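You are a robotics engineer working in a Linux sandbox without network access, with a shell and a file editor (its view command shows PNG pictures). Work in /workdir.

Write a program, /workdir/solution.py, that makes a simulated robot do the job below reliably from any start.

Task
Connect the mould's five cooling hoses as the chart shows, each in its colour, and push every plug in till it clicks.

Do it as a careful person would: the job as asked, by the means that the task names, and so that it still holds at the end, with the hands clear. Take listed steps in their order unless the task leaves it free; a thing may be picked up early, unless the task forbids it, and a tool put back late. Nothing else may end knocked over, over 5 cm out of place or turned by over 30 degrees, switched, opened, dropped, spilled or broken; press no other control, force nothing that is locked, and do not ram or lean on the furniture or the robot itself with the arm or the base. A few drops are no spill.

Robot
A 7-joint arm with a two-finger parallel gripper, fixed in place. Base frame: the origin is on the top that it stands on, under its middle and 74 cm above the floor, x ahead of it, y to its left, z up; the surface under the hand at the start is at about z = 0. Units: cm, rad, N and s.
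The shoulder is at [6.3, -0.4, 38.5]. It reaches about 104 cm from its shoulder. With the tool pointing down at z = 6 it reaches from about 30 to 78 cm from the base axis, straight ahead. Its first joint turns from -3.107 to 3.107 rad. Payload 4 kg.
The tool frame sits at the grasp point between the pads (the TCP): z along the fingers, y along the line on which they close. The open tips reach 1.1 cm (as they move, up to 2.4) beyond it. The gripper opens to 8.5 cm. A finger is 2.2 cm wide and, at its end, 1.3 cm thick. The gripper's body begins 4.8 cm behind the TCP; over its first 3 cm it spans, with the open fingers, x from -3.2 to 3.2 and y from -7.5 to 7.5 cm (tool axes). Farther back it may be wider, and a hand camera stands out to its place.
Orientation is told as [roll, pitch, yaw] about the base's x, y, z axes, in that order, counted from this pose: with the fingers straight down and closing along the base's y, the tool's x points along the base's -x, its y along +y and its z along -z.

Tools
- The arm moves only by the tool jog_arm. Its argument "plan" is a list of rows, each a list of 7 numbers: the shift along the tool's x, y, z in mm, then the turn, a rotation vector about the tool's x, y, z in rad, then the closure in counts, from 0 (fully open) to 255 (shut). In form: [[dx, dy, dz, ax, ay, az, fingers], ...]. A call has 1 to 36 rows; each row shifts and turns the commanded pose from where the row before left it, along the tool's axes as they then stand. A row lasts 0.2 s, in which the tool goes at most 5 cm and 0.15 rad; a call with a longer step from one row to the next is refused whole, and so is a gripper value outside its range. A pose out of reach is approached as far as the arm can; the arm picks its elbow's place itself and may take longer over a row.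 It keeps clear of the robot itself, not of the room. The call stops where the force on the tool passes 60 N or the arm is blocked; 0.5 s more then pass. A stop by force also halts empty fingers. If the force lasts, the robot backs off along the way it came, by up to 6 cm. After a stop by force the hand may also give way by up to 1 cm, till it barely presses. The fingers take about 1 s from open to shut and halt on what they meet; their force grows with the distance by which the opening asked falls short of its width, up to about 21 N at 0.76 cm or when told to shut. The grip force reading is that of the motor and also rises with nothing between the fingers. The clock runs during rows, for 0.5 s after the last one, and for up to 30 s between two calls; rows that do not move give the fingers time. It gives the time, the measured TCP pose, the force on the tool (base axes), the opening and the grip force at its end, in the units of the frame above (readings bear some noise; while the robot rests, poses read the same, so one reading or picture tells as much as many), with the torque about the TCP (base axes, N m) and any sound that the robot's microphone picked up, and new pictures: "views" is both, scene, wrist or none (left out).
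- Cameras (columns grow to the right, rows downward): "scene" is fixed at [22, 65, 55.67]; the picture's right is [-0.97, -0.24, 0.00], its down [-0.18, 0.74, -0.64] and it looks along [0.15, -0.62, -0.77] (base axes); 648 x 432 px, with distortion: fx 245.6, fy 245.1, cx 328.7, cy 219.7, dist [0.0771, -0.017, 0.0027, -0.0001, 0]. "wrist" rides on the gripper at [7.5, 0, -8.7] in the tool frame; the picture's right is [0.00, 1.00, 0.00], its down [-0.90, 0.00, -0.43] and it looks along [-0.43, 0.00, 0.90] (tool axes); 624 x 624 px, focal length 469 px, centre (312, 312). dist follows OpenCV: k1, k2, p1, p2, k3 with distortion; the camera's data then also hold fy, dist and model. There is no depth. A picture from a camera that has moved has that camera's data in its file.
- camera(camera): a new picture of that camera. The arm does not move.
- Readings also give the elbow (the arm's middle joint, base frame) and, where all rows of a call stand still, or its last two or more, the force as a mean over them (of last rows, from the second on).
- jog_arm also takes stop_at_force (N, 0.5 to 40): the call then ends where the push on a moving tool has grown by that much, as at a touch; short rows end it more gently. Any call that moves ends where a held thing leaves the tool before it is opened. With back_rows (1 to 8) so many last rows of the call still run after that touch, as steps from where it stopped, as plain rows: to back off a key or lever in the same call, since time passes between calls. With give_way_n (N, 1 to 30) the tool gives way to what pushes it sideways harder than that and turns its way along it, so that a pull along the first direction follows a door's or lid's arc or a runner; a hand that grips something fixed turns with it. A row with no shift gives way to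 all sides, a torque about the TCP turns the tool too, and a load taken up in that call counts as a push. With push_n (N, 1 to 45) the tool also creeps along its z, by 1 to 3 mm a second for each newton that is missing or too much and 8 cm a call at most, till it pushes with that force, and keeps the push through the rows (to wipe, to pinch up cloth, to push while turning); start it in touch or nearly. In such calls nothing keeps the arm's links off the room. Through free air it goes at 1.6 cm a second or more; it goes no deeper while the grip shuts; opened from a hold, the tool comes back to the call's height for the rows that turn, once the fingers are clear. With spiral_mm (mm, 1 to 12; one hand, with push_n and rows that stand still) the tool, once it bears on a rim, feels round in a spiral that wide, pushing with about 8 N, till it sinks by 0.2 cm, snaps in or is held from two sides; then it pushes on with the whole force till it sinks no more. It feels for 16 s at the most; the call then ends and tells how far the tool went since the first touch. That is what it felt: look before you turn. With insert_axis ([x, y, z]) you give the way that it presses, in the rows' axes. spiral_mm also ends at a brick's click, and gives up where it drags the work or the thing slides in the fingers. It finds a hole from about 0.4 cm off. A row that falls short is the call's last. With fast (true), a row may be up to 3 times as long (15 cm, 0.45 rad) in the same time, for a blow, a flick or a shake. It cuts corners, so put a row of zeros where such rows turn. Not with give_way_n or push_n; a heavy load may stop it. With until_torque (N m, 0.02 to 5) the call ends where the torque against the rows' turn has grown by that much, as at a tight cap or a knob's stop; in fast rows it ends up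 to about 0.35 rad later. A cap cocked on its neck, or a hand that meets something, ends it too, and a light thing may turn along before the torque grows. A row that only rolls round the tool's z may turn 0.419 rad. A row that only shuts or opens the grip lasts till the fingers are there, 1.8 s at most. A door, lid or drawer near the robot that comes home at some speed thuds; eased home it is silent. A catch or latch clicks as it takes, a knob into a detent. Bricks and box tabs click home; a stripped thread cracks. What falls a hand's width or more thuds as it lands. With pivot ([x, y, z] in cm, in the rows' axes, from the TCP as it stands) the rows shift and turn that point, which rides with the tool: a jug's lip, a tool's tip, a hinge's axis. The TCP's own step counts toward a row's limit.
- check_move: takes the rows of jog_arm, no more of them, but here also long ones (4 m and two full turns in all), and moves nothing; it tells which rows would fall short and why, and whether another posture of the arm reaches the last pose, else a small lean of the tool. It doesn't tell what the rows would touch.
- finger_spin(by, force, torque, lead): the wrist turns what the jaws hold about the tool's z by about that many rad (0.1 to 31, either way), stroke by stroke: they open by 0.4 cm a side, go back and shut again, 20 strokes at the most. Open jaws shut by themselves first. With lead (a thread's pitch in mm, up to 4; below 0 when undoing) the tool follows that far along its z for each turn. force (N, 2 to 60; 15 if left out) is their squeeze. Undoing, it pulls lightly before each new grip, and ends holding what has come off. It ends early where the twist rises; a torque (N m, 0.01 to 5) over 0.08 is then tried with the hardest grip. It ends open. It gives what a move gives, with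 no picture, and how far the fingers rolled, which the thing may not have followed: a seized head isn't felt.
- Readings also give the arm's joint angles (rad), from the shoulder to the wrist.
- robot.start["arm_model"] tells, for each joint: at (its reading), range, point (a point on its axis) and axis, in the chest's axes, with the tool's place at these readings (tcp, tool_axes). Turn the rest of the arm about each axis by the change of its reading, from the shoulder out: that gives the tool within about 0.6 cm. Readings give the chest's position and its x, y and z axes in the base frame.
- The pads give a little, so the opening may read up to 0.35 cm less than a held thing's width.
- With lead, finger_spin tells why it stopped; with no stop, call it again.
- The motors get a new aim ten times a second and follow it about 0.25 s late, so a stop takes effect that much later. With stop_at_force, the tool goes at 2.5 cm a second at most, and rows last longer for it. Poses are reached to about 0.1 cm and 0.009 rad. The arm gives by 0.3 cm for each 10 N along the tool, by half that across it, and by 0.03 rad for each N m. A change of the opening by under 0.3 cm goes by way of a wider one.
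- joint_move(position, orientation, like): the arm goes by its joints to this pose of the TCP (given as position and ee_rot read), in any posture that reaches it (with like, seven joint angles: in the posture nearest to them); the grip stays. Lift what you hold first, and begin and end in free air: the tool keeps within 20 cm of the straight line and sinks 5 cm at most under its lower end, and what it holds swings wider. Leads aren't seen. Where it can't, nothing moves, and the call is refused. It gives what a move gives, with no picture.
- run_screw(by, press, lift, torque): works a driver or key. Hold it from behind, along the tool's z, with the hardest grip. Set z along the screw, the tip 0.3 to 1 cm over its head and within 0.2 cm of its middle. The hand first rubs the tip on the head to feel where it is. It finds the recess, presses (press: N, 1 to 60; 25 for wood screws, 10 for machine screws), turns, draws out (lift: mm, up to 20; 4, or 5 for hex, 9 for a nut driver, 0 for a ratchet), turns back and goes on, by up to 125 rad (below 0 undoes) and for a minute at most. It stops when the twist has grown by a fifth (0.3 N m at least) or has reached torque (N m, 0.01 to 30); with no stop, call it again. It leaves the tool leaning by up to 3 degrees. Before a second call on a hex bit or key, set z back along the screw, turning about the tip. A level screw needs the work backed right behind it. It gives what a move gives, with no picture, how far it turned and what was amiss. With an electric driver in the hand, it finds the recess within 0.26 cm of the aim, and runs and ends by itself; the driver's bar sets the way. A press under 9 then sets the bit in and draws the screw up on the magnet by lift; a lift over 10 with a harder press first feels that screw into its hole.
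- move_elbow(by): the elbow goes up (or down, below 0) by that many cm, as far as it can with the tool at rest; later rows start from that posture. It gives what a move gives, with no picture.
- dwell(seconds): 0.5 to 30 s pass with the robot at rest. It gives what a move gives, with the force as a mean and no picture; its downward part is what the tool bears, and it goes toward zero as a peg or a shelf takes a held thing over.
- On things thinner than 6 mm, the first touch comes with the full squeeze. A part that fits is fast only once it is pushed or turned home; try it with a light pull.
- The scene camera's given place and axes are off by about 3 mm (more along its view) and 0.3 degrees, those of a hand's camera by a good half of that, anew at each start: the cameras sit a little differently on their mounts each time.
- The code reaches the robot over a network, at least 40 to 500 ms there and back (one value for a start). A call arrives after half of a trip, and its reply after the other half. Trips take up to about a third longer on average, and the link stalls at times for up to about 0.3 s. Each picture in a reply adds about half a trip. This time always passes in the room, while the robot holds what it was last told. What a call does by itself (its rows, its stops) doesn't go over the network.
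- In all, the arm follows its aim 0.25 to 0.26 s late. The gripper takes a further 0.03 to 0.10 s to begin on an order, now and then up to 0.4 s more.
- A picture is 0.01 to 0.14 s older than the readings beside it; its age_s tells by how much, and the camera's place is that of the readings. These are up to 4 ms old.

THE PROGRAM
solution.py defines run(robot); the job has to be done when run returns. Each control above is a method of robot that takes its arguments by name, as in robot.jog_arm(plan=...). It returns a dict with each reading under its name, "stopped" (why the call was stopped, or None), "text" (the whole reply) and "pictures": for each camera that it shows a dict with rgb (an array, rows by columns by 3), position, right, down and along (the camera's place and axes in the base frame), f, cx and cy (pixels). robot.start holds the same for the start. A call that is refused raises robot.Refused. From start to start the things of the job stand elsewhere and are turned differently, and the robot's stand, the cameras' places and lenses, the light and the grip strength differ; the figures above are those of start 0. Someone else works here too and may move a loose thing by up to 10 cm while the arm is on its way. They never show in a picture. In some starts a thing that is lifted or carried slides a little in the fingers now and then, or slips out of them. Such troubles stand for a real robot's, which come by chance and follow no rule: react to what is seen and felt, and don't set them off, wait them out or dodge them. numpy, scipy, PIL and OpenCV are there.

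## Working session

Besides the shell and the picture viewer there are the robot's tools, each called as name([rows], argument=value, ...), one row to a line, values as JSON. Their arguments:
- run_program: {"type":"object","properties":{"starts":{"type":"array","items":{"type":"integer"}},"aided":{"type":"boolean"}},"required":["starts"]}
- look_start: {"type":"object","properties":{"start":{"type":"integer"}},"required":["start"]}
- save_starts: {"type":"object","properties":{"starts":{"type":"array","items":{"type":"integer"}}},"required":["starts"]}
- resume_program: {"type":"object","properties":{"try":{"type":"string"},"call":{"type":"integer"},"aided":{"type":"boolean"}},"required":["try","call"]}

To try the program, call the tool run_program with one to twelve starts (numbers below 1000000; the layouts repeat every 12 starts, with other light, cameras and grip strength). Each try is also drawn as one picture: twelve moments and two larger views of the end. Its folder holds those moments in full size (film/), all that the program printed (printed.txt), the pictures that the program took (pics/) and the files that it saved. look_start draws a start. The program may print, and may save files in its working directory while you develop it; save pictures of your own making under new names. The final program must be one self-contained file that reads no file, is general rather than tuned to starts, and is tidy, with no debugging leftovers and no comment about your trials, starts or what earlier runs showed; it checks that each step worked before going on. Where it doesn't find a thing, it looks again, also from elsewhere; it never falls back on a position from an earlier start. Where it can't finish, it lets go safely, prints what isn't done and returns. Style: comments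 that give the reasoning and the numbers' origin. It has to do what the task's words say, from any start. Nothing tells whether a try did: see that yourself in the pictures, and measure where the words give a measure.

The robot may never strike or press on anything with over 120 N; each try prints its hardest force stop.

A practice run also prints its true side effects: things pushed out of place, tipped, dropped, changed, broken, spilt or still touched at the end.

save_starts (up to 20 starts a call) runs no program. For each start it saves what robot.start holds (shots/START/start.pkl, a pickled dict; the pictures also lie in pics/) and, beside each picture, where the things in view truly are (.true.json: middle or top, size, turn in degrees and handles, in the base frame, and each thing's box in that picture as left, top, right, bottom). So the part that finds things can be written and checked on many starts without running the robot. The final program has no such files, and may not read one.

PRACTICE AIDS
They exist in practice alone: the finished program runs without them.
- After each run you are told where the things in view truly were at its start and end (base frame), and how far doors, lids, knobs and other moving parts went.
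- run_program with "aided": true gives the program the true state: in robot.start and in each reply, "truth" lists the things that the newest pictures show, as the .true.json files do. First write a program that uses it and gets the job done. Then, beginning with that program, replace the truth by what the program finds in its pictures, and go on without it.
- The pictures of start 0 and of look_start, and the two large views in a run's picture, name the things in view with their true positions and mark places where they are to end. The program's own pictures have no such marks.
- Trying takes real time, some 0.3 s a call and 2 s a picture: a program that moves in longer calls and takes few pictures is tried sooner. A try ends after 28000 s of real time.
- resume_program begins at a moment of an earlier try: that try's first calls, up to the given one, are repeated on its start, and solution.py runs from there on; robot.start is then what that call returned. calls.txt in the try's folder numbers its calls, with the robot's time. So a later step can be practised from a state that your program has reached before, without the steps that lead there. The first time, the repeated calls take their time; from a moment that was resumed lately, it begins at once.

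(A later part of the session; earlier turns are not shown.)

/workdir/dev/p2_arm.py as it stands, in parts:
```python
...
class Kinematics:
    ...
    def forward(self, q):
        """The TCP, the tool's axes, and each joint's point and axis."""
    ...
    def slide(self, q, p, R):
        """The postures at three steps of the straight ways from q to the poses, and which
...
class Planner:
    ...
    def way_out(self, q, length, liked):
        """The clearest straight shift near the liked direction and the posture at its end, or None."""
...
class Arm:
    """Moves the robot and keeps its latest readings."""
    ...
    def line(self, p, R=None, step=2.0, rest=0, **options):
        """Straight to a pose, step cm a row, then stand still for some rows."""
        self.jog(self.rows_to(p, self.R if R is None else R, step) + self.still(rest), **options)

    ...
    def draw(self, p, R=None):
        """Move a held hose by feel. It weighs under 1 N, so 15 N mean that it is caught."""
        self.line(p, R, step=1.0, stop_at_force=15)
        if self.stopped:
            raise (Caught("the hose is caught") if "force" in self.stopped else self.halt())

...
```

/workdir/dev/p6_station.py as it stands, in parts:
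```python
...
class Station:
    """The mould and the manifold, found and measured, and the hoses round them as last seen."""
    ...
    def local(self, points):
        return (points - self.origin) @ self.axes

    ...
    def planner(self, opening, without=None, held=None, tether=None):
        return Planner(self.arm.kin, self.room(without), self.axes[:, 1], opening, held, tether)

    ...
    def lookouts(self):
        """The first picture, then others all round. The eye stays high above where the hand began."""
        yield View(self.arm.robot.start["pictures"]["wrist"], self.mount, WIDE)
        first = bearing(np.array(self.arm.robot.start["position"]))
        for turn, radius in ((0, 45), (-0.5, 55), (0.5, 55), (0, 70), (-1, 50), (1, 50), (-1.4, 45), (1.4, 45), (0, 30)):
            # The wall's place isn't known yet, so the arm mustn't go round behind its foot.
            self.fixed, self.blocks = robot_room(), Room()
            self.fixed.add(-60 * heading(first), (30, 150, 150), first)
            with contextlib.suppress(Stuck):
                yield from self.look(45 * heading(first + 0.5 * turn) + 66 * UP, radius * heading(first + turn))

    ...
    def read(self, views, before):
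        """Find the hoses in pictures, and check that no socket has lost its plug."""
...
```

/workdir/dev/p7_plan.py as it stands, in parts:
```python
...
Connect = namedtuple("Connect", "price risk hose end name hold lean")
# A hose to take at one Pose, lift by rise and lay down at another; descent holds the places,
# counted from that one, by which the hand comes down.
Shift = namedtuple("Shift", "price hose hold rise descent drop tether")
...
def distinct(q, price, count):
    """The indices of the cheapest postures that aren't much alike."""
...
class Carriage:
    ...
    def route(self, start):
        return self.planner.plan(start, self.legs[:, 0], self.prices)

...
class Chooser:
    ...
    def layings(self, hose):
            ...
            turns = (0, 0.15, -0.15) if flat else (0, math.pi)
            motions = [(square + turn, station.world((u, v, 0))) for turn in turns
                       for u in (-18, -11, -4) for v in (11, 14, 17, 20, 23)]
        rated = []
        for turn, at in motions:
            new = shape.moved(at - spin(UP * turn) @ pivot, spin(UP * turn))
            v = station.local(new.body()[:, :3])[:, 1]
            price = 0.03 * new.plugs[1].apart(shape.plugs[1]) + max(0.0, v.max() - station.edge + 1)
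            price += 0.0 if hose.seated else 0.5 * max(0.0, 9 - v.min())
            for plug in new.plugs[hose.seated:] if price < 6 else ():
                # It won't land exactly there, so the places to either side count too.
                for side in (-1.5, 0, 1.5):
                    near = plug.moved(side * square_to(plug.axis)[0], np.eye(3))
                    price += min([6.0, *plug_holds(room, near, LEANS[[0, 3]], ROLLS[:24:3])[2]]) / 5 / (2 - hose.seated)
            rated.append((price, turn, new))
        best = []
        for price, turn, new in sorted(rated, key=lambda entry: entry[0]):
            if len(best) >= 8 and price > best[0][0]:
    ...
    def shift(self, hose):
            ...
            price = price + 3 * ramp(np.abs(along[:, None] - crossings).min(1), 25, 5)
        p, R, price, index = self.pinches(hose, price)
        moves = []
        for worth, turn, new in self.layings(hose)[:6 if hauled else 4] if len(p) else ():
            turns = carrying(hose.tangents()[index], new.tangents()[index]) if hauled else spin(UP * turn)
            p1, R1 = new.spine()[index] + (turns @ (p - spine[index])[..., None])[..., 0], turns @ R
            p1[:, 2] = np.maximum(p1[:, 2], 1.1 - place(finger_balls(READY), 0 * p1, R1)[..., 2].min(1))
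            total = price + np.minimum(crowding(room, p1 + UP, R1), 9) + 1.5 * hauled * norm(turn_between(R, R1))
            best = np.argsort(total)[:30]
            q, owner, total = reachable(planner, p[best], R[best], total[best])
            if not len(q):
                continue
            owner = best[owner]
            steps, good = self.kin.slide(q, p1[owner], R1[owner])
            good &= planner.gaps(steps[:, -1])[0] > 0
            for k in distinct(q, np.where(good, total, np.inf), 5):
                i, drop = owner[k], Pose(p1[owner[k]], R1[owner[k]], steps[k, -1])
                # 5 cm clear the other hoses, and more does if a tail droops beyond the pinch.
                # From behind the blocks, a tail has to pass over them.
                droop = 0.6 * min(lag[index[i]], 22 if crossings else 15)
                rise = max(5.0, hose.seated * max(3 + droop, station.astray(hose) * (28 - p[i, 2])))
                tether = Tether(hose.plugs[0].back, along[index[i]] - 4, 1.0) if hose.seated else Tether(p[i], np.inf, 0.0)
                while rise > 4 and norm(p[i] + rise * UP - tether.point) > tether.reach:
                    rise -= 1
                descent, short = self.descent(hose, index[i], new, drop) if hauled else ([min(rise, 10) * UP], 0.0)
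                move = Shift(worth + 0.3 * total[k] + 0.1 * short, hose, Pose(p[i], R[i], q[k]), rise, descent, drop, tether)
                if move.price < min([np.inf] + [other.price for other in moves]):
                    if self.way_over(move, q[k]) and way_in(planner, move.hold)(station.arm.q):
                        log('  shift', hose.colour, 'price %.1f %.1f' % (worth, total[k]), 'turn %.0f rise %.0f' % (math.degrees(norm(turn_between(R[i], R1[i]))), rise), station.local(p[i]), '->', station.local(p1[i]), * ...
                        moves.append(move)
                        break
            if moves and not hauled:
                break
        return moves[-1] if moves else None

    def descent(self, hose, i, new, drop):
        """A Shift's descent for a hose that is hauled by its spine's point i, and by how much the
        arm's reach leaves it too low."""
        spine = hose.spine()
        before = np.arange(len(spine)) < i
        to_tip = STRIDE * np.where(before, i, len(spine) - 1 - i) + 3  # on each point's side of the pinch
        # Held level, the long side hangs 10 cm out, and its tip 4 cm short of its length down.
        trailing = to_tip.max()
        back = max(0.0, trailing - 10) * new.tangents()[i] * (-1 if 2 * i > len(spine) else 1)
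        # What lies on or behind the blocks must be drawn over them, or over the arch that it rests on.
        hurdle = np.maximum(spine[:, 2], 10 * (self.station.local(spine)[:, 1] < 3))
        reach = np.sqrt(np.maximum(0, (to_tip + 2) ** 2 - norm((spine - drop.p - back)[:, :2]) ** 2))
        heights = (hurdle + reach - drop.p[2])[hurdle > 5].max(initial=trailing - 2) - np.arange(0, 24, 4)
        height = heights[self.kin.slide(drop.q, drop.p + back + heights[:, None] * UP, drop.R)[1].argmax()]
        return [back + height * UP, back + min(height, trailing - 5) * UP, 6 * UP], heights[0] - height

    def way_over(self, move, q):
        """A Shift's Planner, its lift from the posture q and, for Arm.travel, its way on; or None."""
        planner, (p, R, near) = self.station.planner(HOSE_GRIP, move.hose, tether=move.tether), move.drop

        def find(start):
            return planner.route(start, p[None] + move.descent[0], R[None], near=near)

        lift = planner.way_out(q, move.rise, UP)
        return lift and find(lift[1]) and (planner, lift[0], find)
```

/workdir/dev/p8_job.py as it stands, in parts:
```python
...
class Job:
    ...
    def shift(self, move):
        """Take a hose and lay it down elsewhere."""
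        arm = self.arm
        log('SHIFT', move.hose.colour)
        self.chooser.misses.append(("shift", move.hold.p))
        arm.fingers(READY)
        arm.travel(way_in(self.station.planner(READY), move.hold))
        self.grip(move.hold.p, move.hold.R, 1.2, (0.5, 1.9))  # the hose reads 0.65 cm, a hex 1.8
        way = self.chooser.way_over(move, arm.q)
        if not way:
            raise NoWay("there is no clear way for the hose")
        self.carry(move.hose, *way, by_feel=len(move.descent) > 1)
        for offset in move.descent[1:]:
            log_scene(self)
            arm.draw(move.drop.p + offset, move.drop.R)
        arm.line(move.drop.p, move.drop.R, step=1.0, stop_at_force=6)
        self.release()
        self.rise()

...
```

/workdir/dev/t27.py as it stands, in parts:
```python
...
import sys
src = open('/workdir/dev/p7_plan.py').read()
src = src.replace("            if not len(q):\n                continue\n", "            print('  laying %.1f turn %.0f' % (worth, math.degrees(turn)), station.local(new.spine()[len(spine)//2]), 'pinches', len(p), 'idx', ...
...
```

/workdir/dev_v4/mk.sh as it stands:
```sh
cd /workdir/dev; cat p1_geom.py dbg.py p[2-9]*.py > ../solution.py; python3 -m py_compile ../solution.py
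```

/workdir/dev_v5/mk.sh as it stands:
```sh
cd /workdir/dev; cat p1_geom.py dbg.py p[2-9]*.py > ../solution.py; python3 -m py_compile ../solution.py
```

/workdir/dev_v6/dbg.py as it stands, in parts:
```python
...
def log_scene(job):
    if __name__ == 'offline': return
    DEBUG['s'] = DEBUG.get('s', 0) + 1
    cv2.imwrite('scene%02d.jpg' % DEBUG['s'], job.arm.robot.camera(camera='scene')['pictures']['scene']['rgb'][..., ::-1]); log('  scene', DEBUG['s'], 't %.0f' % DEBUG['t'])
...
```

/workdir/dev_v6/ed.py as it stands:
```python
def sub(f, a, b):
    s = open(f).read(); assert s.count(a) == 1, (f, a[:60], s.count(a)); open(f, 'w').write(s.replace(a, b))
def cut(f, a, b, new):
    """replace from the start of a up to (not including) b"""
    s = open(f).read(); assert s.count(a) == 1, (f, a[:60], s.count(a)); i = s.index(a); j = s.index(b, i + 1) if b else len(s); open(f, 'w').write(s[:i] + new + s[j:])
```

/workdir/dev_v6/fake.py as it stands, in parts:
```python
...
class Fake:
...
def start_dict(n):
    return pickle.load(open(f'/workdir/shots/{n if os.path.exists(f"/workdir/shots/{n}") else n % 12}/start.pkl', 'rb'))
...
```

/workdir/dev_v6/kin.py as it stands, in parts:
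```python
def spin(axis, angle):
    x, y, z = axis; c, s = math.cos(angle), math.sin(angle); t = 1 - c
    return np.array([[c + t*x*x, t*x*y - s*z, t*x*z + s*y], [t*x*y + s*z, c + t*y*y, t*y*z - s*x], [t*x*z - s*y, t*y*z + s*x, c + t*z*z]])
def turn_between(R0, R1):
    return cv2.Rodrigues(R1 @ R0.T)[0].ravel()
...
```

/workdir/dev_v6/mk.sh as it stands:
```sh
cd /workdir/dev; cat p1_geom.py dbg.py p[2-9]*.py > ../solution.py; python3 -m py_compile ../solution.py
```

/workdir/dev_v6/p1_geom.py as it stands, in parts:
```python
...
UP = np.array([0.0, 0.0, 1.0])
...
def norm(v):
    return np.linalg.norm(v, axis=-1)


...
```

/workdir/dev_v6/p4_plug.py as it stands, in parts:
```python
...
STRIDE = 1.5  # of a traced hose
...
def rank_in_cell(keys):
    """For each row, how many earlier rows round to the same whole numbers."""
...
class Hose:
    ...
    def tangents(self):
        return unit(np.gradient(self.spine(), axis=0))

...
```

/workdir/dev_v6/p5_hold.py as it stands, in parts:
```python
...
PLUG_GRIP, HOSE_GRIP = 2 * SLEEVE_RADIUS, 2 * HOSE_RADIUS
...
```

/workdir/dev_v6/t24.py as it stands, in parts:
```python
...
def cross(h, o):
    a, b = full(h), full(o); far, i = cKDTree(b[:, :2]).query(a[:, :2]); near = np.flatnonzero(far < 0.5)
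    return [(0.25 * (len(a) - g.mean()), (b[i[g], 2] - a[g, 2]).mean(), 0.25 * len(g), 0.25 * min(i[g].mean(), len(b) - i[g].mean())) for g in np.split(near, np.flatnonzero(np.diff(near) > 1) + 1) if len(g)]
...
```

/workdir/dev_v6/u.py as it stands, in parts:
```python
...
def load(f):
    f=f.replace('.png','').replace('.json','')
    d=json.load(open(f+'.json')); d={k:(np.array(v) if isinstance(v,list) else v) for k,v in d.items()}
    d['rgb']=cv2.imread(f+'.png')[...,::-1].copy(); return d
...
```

View /workdir/v/b.png

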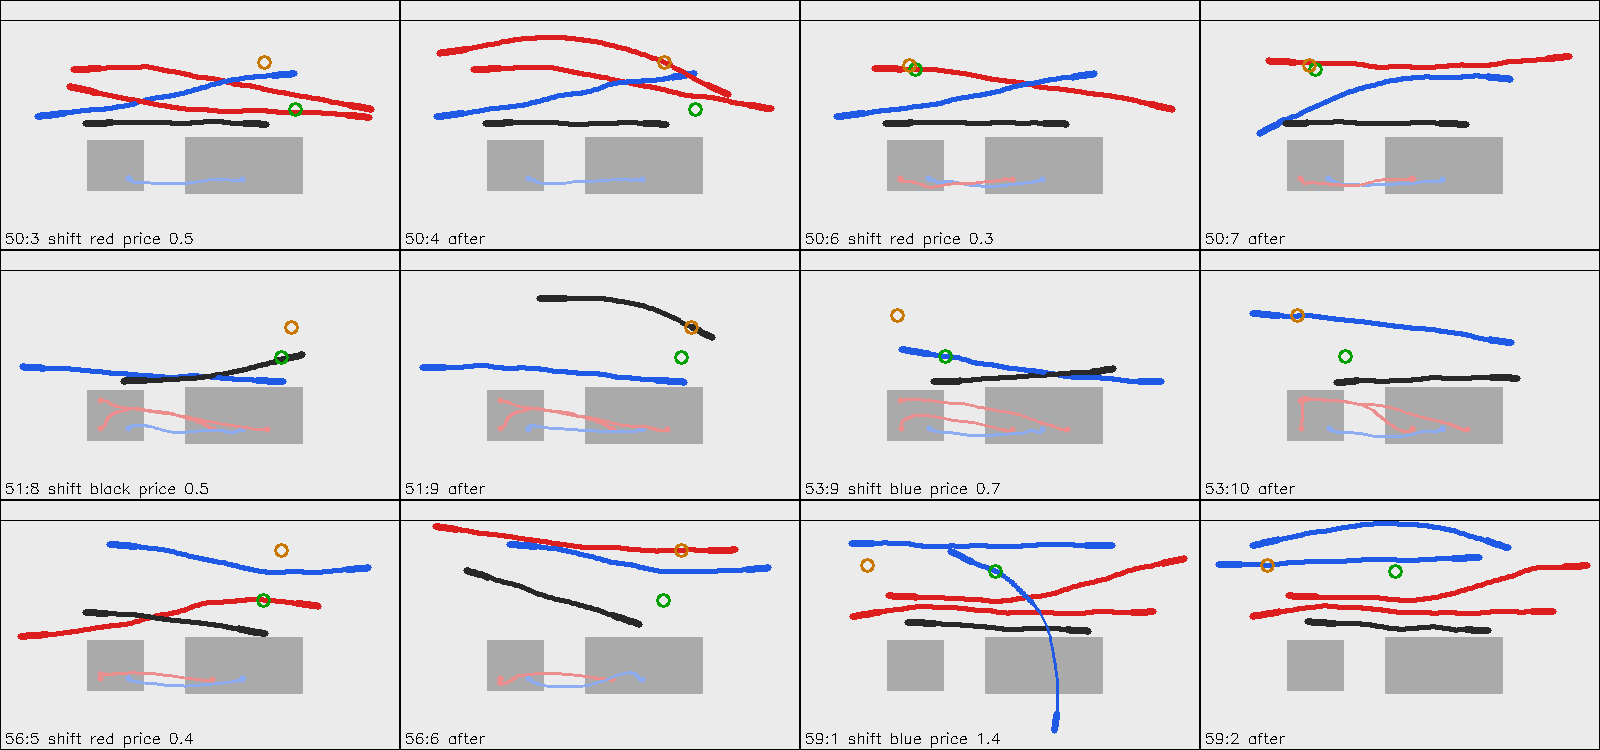

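View /workdir/v/a.png

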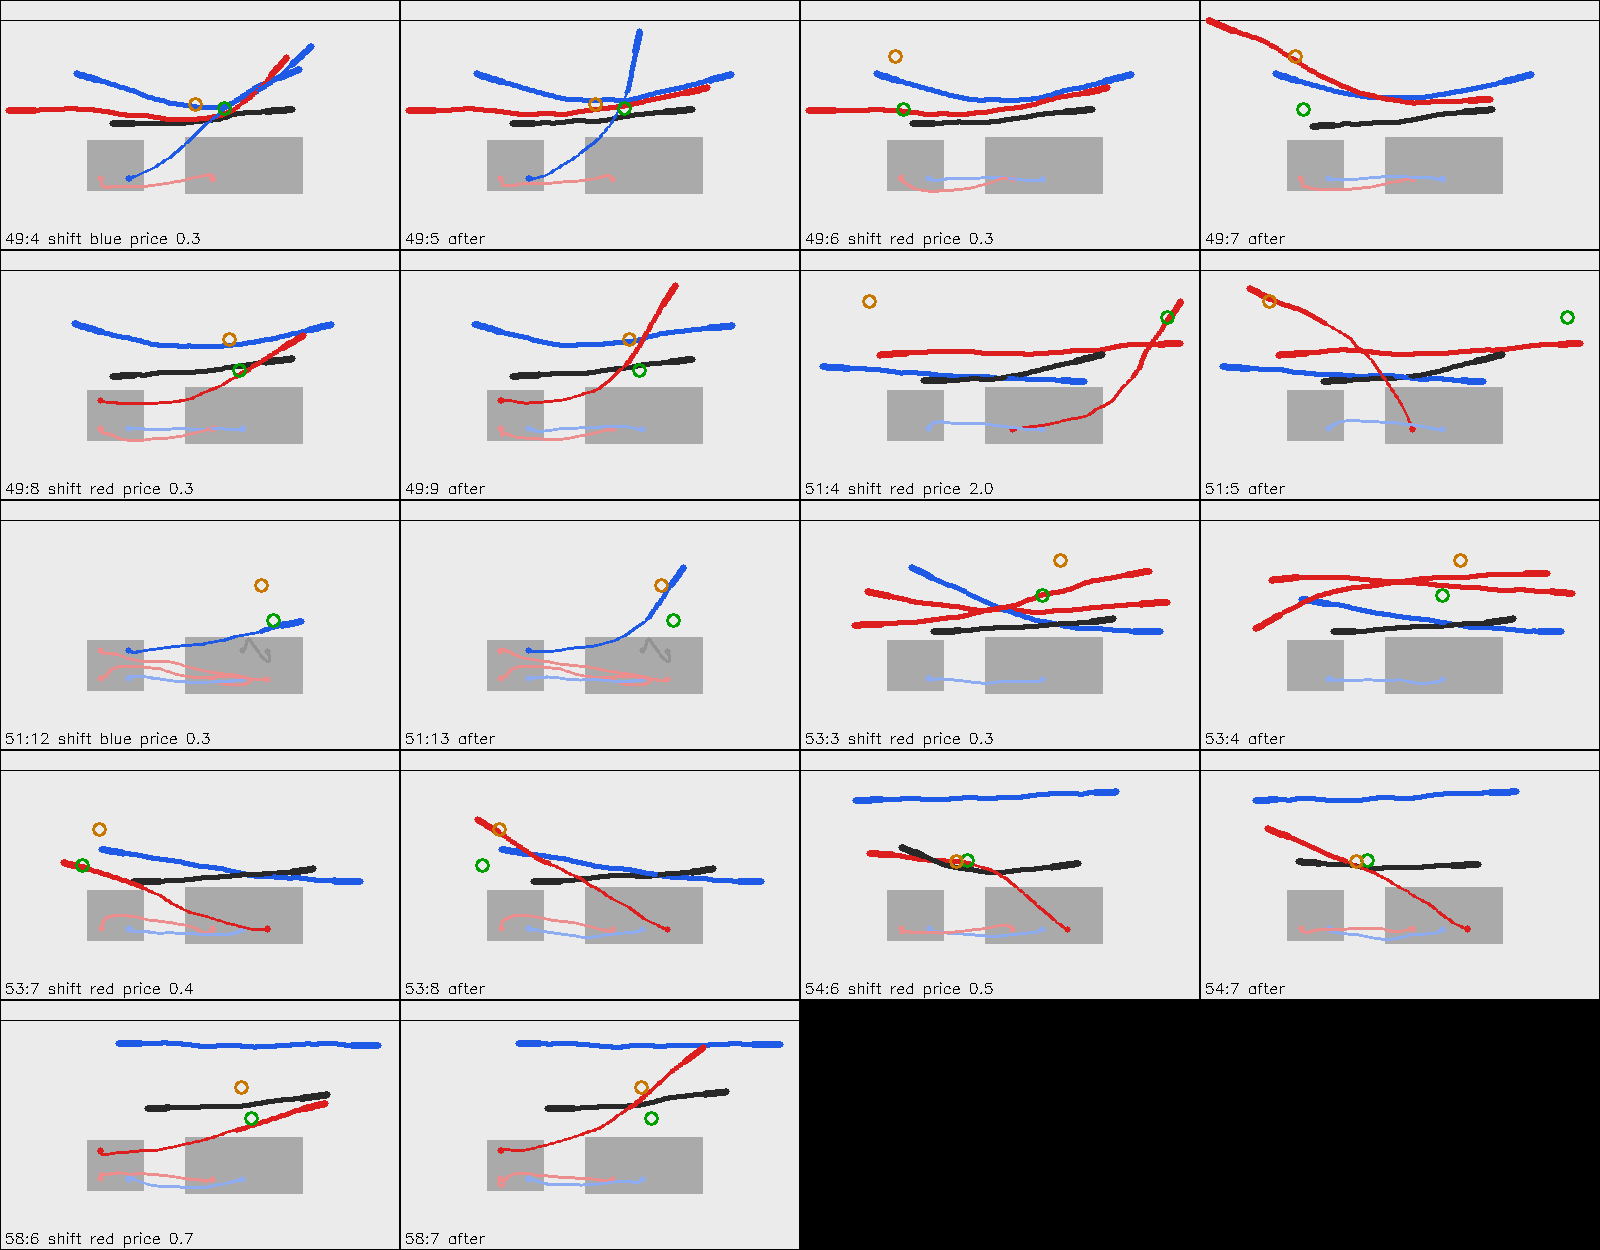

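```bash
cd /workdir; cat > /tmp/e.py <<'EOF'
from ed import *
sub('p7_plan.py', '''# A hose to take at one Pose, lift by rise and lay down at another; descent holds the places,
# counted from that one, by which the hand comes down.''', '''# A hose to take at one Pose, lift by rise and lay down at another; descent holds the poses
# by which the hand comes down.''')
sub('p7_plan.py', '''            price += 0.0 if hose.seated else 0.5 * max(0.0, 9 - v.min())
''', '''            if not hose.seated:  # an end may land 7 cm to a side, and nothing would keep it on the bench
                price += 0.5 * max(0.0, 9 - v.min()) + 0.2 * max(0.0, v.max() - station.edge + 8)
''')
sub('p7_plan.py', '''            best = np.argsort(total)[:30]
''', '''            best = np.argsort(total)
            best = best[rank_in_cell(2 * index[best, None] > len(spine)) < 24]  # some from each half
''')
sub('p7_plan.py', '''            for k in distinct(q, np.where(good, total, np.inf), 5):''', '''            for k in distinct(q, np.where(good, total, np.inf), 12 if hauled else 5):''')
sub('p7_plan.py', '''                descent, short = self.descent(hose, index[i], new, drop) if hauled else ([min(rise, 10) * UP], 0.0)
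                move = Shift(worth + 0.3 * total[k] + 0.1 * short, hose,''', '''                descent, extra = self.descent(hose, index[i], new, drop) if hauled else ([(drop.p + min(rise, 10) * UP, drop.R)], 0.0)
                move = Shift(worth + 0.3 * total[k] + extra, hose,''')
sub('p7_plan.py', """descent[0] @ station.axes, 'short %.0f' % short]""", """(descent[0][0] - drop.p) @ station.axes, 'extra %.1f tilt %.2f' % (extra, norm(turn_between(descent[0][1], drop.R)))]""")
cut('p7_plan.py', '''    def descent(self''', None, '''    def descent(self, hose, i, new, drop):
        """A Shift's descent for a hose that is hauled by its spine's point i, and a price for it."""
        spine, forth = hose.spine(), new.tangents()[i] * (-1 if 2 * i > len(hose.spine()) else 1)
        to_tip = STRIDE * np.where(np.arange(len(spine)) < i, i, len(spine) - 1 - i) + 3  # on each point's side
        # Held level, the long side hangs 10 cm out, and its tip 5 cm short of its length down.
        # Tilted up, it arches farther out, which spares the arm's reach; so does going less high.
        tilt, lower = (grid.ravel() for grid in np.meshgrid([0.0, 0.35, 0.7], np.arange(0, 24, 4)))
        out, hang = 10 + 8 * tilt, to_tip.max() - 5 - 8 * tilt
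        p = drop.p + np.maximum(0, to_tip.max() - out)[:, None] * forth
        R = spin(tilt[:, None] * np.cross(forth, UP)) @ drop.R
        # What lies on or behind the blocks must be drawn over them, or over the arch that it rests on.
        hurdle = np.maximum(spine[:, 2], 10 * (self.station.local(spine)[:, 1] < 3))
        taut = np.sqrt(np.maximum(0, (to_tip + 2) ** 2 - norm((spine - p[:, None])[..., :2]) ** 2))
        height = np.maximum(hang + 3, ((hurdle + taut - drop.p[2]) * (hurdle > 5)).max(1)) - lower
        price = np.where(self.kin.slide(drop.q, p + height[:, None] * UP, R)[1], 0.1 * lower + 0.5 * tilt, np.inf)
        k = price.argmin()
        return [(p[k] + height[k] * UP, R[k]), (p[k] + min(height[k], hang[k]) * UP, R[k]), (drop.p + 6 * UP, drop.R)], price[k]

    def way_over(self, move, q):
        """A Shift's Planner, its lift from the posture q and, for Arm.travel, its way on; or None."""
        planner, (p, R) = self.station.planner(HOSE_GRIP, move.hose, tether=move.tether), move.descent[0]

        def find(start):
            return planner.route(start, p[None], R[None], near=move.drop.q)

        lift = planner.way_out(q, move.rise, UP)
        return lift and find(lift[1]) and (planner, lift[0], find)
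''')
sub('p8_job.py', '''        for offset in move.descent[1:]:
            log_scene(self)
            arm.draw(move.drop.p + offset, move.drop.R)''', '''        for pose in move.descent[1:]:
            log_scene(self)
            arm.draw(*pose)''')
EOF
(cd dev; PYTHONPATH=. python3 /tmp/e.py); sh dev/mk.sh; export OMP_NUM_THREADS=1; (python3 dev/t8.py 35,55,7 35,55,3 35,50,3 35,50,6 35,51,8 35,49,6 > /tmp/a.txt 2>&1 &  python3 dev/t8.py 35,53,3 35,53,9 35,56,5 35,59,1 35,49,1 35,49,3 35,54,5 > /tmp/b.txt 2>&1; wait); cat /tmp/a.txt /tmp/b.txt | sed 's/leave.*False//' | cut -c1-420
```

```text
35 55 7 35BD :   shift red price 0.6 2.3 turn 8 rise 5 [-36.64  14.82   2.73] -> [-24.45  14.     3.01] haul 4 [35.4  0.  31.4] extra 1.6 tilt 0.70 |   shift red price 0.9 2.3 turn 8 rise 5 [-36.64  14.82   2.73] -> [-38.45  20.     3.01] haul 4 [35.4  0.  43.4] extra 0.3 tilt 0.70 | SHIFT red |    | ok 6.0s 30 calls
35 55 3 3B :   shift red price 1.2 1.3 turn 5 rise 5 [-35.93   9.28   2.73] -> [-39.85  20.     3.01] haul 33 [36.9  0.  44.9] extra 0.3 tilt 0.70 | SHIFT red |    | ok 8.9s 31 calls
35 50 3 3B :   shift red price 0.9 1.8 turn 6 rise 5 [11.17 11.06  2.47] -> [ 4.8  20.54  2.87] haul 29 [-36.5   0.   44.5] extra 0.0 tilt 0.00 | SHIFT red |    | ok 5.6s 31 calls
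35 50 6 35BD :   shift red price 0.2 1.2 turn 3 rise 5 [-24.83  19.13   2.72] -> [-25.95  17.     3.01] haul 4 [38.2  0.  46.2] extra 0.2 tilt 0.35 |   shift red price 0.3 1.3 turn 3 rise 5 [-25.    19.13   2.53] -> [-33.14  17.     2.8 ] haul 4 [41.  0. 49.] extra 0.0 tilt 0.00 | SHIFT red |    | ok 4.6s 33 calls
35 51 8 235BCD :   shift blue price 0.4 1.8 turn 2 rise 5 [-38.02   9.3    2.73] -> [-31.95  17.     3.01] haul 30 [32.4  0.  40.4] extra 0.3 tilt 0.70 | SHIFT blue |    | ok 3.7s 32 calls
35 49 6 35BD :   shift red price 1.3 2.4 turn 4 rise 5 [-32.15  10.74   2.72] -> [-33.85  18.78   3.02] | SHIFT red |    | ok 1.4s 14 calls
35 53 3 3B :   shift red price 0.1 1.3 turn 4 rise 5 [18.59 12.08  2.73] -> [19.45 14.    3.01] haul 2 [-44.   0.  52.] extra 0.0 tilt 0.00 |   shift red price 0.8 1.2 turn 11 rise 5 [ 0.49 13.97  2.73] -> [ 4.1  17.93  3.02] | SHIFT red |    | ok 14.2s 31 calls
35 53 9 235BCD :   shift blue price 0.5 1.6 turn 7 rise 5 [-18.9   11.73   2.49] -> [-21.55  17.     2.95] haul 4 [30.7  0.  38.7] extra 0.2 tilt 0.35 | SHIFT blue |    | ok 5.8s 31 calls
35 56 5 35BD :   shift red price 0.8 1.4 turn 4 rise 5 [ 4.28 13.02  2.73] -> [ 0.85 14.    3.08] haul 31 [-36.7  -0.   44.7] extra 0.2 tilt 0.35 |   shift red price 1.0 1.2 turn 4 rise 5 [ 4.79 12.98  2.48] -> [15.35 14.    2.95] haul 31 [-39.5  -0.   47.5] extra 0.0 tilt 0.00 | SHIFT red |    | ok 3.9s 30 calls
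35 59 1  :   shift blue price 1.7 4.6 turn 139 rise 5 [-5.58 16.47  2.97] -> [-6.05 20.    3.01] haul 24 [-23.4   0.   31.4] extra 0.3 tilt 0.70 |   shift blue price 2.1 1.3 turn 24 rise 5 [-8.93 18.77  2.71] -> [-34.45  20.     3.01] haul 27 [33.5  -0.   48.66] extra 0.0 tilt 0.00 | SHIFT blue |    | ok 2.7s 30 calls
35 49 1  : CONNECT red 0 D price 6.1 risk 1.4 lean 45 |   side 105 fall 19 |    | ok 4.0s 16 calls
35 49 3 5D :   shift blue price 0.5 2.4 turn 0 rise 5 [-19.92  25.15   2.57] -> [-33.26  17.     2.8 ] haul 0 [33.9  0.  33.9] extra 1.1 tilt 0.70 |   shift blue price 0.6 2.2 turn 2 rise 5 [-17.15  25.17   2.73] -> [-37.55  17.     3.01] haul 2 [33.7 -0.  41.7] extra 0.2 tilt 0.35 | SHIFT blue |    | ok 6.4s 30 calls
35 54 5 35BD :   shift red price 0.2 1.1 turn 7 rise 5 [13.59 14.54  2.48] -> [15.85 14.    2.95] haul 31 [-36.7  -0.   32.7] extra 1.4 tilt 0.35 |   shift red price 0.3 1.1 turn 7 rise 5 [13.1  14.48  2.48] -> [15.35 17.    2.95] haul 31 [-39.5  -0.   35.5] extra 1.2 tilt 0.00 | SHIFT red |    | ok 5.3s 36 calls
```

```bash
cd /workdir; grep -h '^calib\|^CONNECT\|^  held\|^  push 9\|^  close' runs/035_start59/log.txt | cut -c1-110 | head -48; grep -h '^calib' runs/035_start*/log.txt; grep -h -B3 -A3 'pull' runs/035_start54/log.txt | sed -n 17,34p | cut -c1-200
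```

```text
calibrate 46 46 rms 0.24 err [ 0.08 -0.1   0.08] [-0.99 -3.84 -0.38] dz -0.02
CONNECT blue 0 B price 3.0 risk 0.1 lean 45
  close score 0.89 moved [ 0.02 -0.01  0.14] [-0.    0.01  0.  ] 
  held score 0.89 moved [0.11 0.05 0.09] [ 0.02 -0.01 -0.02] 
  push 9 [ 0.1  -0.01 -0.19]  True
  push 9 [-0.05  0.15 -0.84]  False
CONNECT blue 1 3 price 1.5 risk 0.3 lean 45
  close score 0.83 moved [0.05 0.01 0.02] [-0. -0.  0.] 
  held score 0.71 moved [ 0.3  -0.04  0.32] [ 0.    0.01 -0.  ] 
  push 9 [ 0.06  0.01 -0.1 ]  True
  push 9 [-0.06 -0.21 -0.06]  True
  push 9 [-0.05  0.28 -0.84]  False
CONNECT red 1 5 price 5.7 risk 2.6 lean 45
  close score 0.91 moved [ 0.02 -0.04  0.03] [-0.   -0.01  0.  ] 
  held score 0.80 moved [0.02 0.   0.03] [ 0.01 -0.   -0.01] 
  push 9 [ 0.12  0.05 -0.08]  True
  push 9 [-0.08  0.11 -0.85]  False
CONNECT red 1 D price 2.6 risk 1.0 lean 45
  close score 0.94 moved [-0.01  0.02  0.32] [ 0.01 -0.   -0.01] 
  held score 0.91 moved [ 0.08 -0.04  0.05] [ 0.03  0.01 -0.03] 
  push 9 [-0.05  0.08 -0.9 ]  False
CONNECT red 0 2 price 4.6 risk 1.6 lean 25
  close score 0.93 moved [0.01 0.02 0.06] [ 0.01 -0.01 -0.02] 
  held score 0.93 moved [ 0.11 -0.08  0.02] [ 0.02  0.   -0.03] 
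  push 9 [-0.09 -0.08 -0.76]  False
CONNECT red 1 C price 1.6 risk 0.3 lean 35
  close score 0.93 moved [-0.   -0.07  0.01] [-0.02 -0.01  0.02] 
  held score 0.86 moved [ 0.14 -0.01  0.03] [ 0.08 -0.   -0.13] 
  push 9 [-0.05 -0.15 -0.81]  False
CONNECT blue 1 6 price 2.5 risk 0.4 lean 45
  close score 0.94 moved [-0.02 -0.    0.03] [-0.01 -0.    0.01] 
  held score 0.74 moved [ 0.05 -0.05  0.11] [ 0. -0. -0.] 
  push 9 [-0.07 -0.16 -0.07]  True
  push 9 [-0.02  0.25 -0.85]  True
CONNECT blue 1 A price 0.7 risk 0.0 lean 45
  close score 0.94 moved [ 0.07 -0.03  0.05] [-0.02  0.    0.02] 
  held score 0.88 moved [ 0.03 -0.05  0.06] [ 0.04 -0.   -0.04] 
  push 9 [-0.03  0.07 -0.82]  False
CONNECT black 0 4 price 3.2 risk 0.2 lean 45
  close score 0.75 moved [ 0.05 -0.08  0.06] [-0.01 -0.    0.01] 
  held score 0.49 moved [ 0.03 -0.02  0.06] [ 0. -0. -0.] 
  push 9 [-0.08  0.11 -0.84]  False
CONNECT black 1 1 price 0.2 risk 0.0 lean 45
  close score 0.88 moved [0.25 0.01 0.31] [-0.03  0.02  0.03] 
  held score 0.53 moved [-0.06 -0.05  0.12] [ 0.   -0.01 -0.  ] 
  push 9 [-0.05  0.09 -0.84]  False
calibrate 48 48 rms 0.18 err [ 0.24 -0.05  0.03] [ 0.17 -0.17 -0.85] dz -0.02
calibrate 41 41 rms 0.30 err [0.09 0.13 0.06] [ 0.69 -2.44 -2.92] dz 0.06
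calibrate 42 42 rms 0.21 err [-0.06  0.09  0.14] [-0.12 -1.3   0.44] dz 0.01
calibrate 47 47 rms 0.25 err [ 0.13  0.16 -0.08] [ 1.35 -1.9  -4.75] dz -0.02
calibrate 43 43 rms 0.27 err [-0.08 -0.21  0.39] [0.38 0.45 0.92] dz -0.01
calibrate 43 43 rms 0.30 err [ 0.09 -0.05 -0.1 ] [ 0.37 -2.38 -4.43] dz 0.02
calibrate 43 43 rms 0.21 err [0.2  0.13 0.1 ] [1.62 0.58 2.23] dz -0.02
calibrate 44 44 rms 0.21 err [ 0.23 -0.06  0.06] [3.81 0.04 0.03] dz 0.00
calibrate 48 48 rms 0.23 err [-0.15  0.13 -0.42] [-0.04 -2.27 -4.03] dz -0.02
calibrate 43 43 rms 0.24 err [ 0.11 -0.11 -0.34] [ 1.46 -5.21  0.7 ] dz -0.00
calibrate 46 46 rms 0.24 err [ 0.08 -0.1   0.08] [-0.99 -3.84 -0.38] dz -0.02
  held score 0.89 moved [ 0.12  0.   -0.04] [ 0.01 -0.   -0.01] 
  push 9 [-0.06  0.01 -0.87]  False
  push 20 [ 0.01 -0.05 -1.44] snap True
  pull [-0.02 -0.04 -1.44]  stopped in row 3: the force on the tool changed by as much as was asked; the commanded pose now lies on the row's line, as far along as the tool got
  push 10 [-0.01 -0.03 -1.45]  True
  scene 5 t 316
  leave [-30.41  13.09  18.17] [-21.57  15.26  38.14] False
--
  held score 0.94 moved [ 0.13  0.07 -0.14] [ 0.05 -0.   -0.09] 
  push 9 [-0.24  0.16 -0.73]  False
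  push 20 [-0.24  0.11 -1.43] snap True
  pull [-0.26  0.12 -1.35]  stopped in row 3: the force on the tool changed by as much as was asked; the commanded pose now lies on the row's line, as far along as the tool got
  push 10 [-0.25  0.11 -1.36]  True
  scene 7 t 412
  leave [ 1.43 12.25 17.57] [-0.84  3.6  37.71] False
--
  held score 0.81 moved [0.01 0.01 0.01] [ 0.    0.01 -0.  ] 
  push 9 [-0.   -0.14 -0.8 ]  False
```

```bash
cd /workdir; cat > /tmp/t.py <<'EOF'
exec(open('/workdir/dev/fake.py').read())
# every lookout pose for each layout: can the arm get there, and how near does it come to the true wall?
for n in range(12):
    d = glob.glob('/workdir/runs/03[15]_start%d/survey01.pkl' % (36 + n))[0]; A = pickle.load(open(d, 'rb')); o, ax, yaw = A['frame']
    s = start_dict(n); rb = Fake(s, s['joint angles']); job = Job(rb); st = job.station; Station.picture = lambda s, **k: 1
    job.arm.line(job.arm.p + 8 * UP, step=4); out = ''; log = lambda *a: None
    for v in st.lookouts():
        if rb.trail:
            J = rb.kin.forward(np.array(rb.trail)); pts = np.concatenate([J[2], J[0][:, None]], 1); out += ' %.0f' % ((pts - o) @ ax)[..., 1].min(); rb.trail = []
    print(n, out)
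EOF
OMP_NUM_THREADS=1 python3 /tmp/t.py
```

```text
0  -12 -12 -12 -12 -12 -12 -16 -20 -20 -12
1  -10 -11 -11 -11 -11 -11 -13 -13
2  -22 -22 -27 -27 -22 -30 -30 -37 -37 -23
3  9 7 7 8 9 5 5 -4 -4 8
4  -15 -25 -31 -31 -28 -36 -36 -42 -41 -25
5  1 -9 -16 -16 -13 -21 -21 -26 -26 -10
6  -7 -16 -23 -23 -20 -31 -31 -34 -34 -16
7  -11 -12 -19 -19 -13 -23 -23 -29 -29 -11
8  3 3 3 3 2 2 2 -6 -7 -2
9  2 2 -8 -8 5 -19 -19 -25 -25 5
10  -5 -5 -15 -15 -4 -26 -26 -32 -32 -2
11  6 6 6 -1 -1 5 -10 -10 -15 -15
```

```bash
cd /workdir; sed -i 's/heading(first + 0.5 \* turn)/heading(first + turn \/ 3)/' dev/p6_station.py; sh dev/mk.sh; OMP_NUM_THREADS=1 python3 /tmp/t.py | sed -n '3p;5p;7p'
```

```text
2  -22 -22 -22 -22 -22 -24 -24 -30 -30 -22
4  -15 -25 -26 -26 -24 -31 -31 -33 -33 -14
6  -7 -16 -18 -18 -16 -25 -25 -27 -27 -6
```

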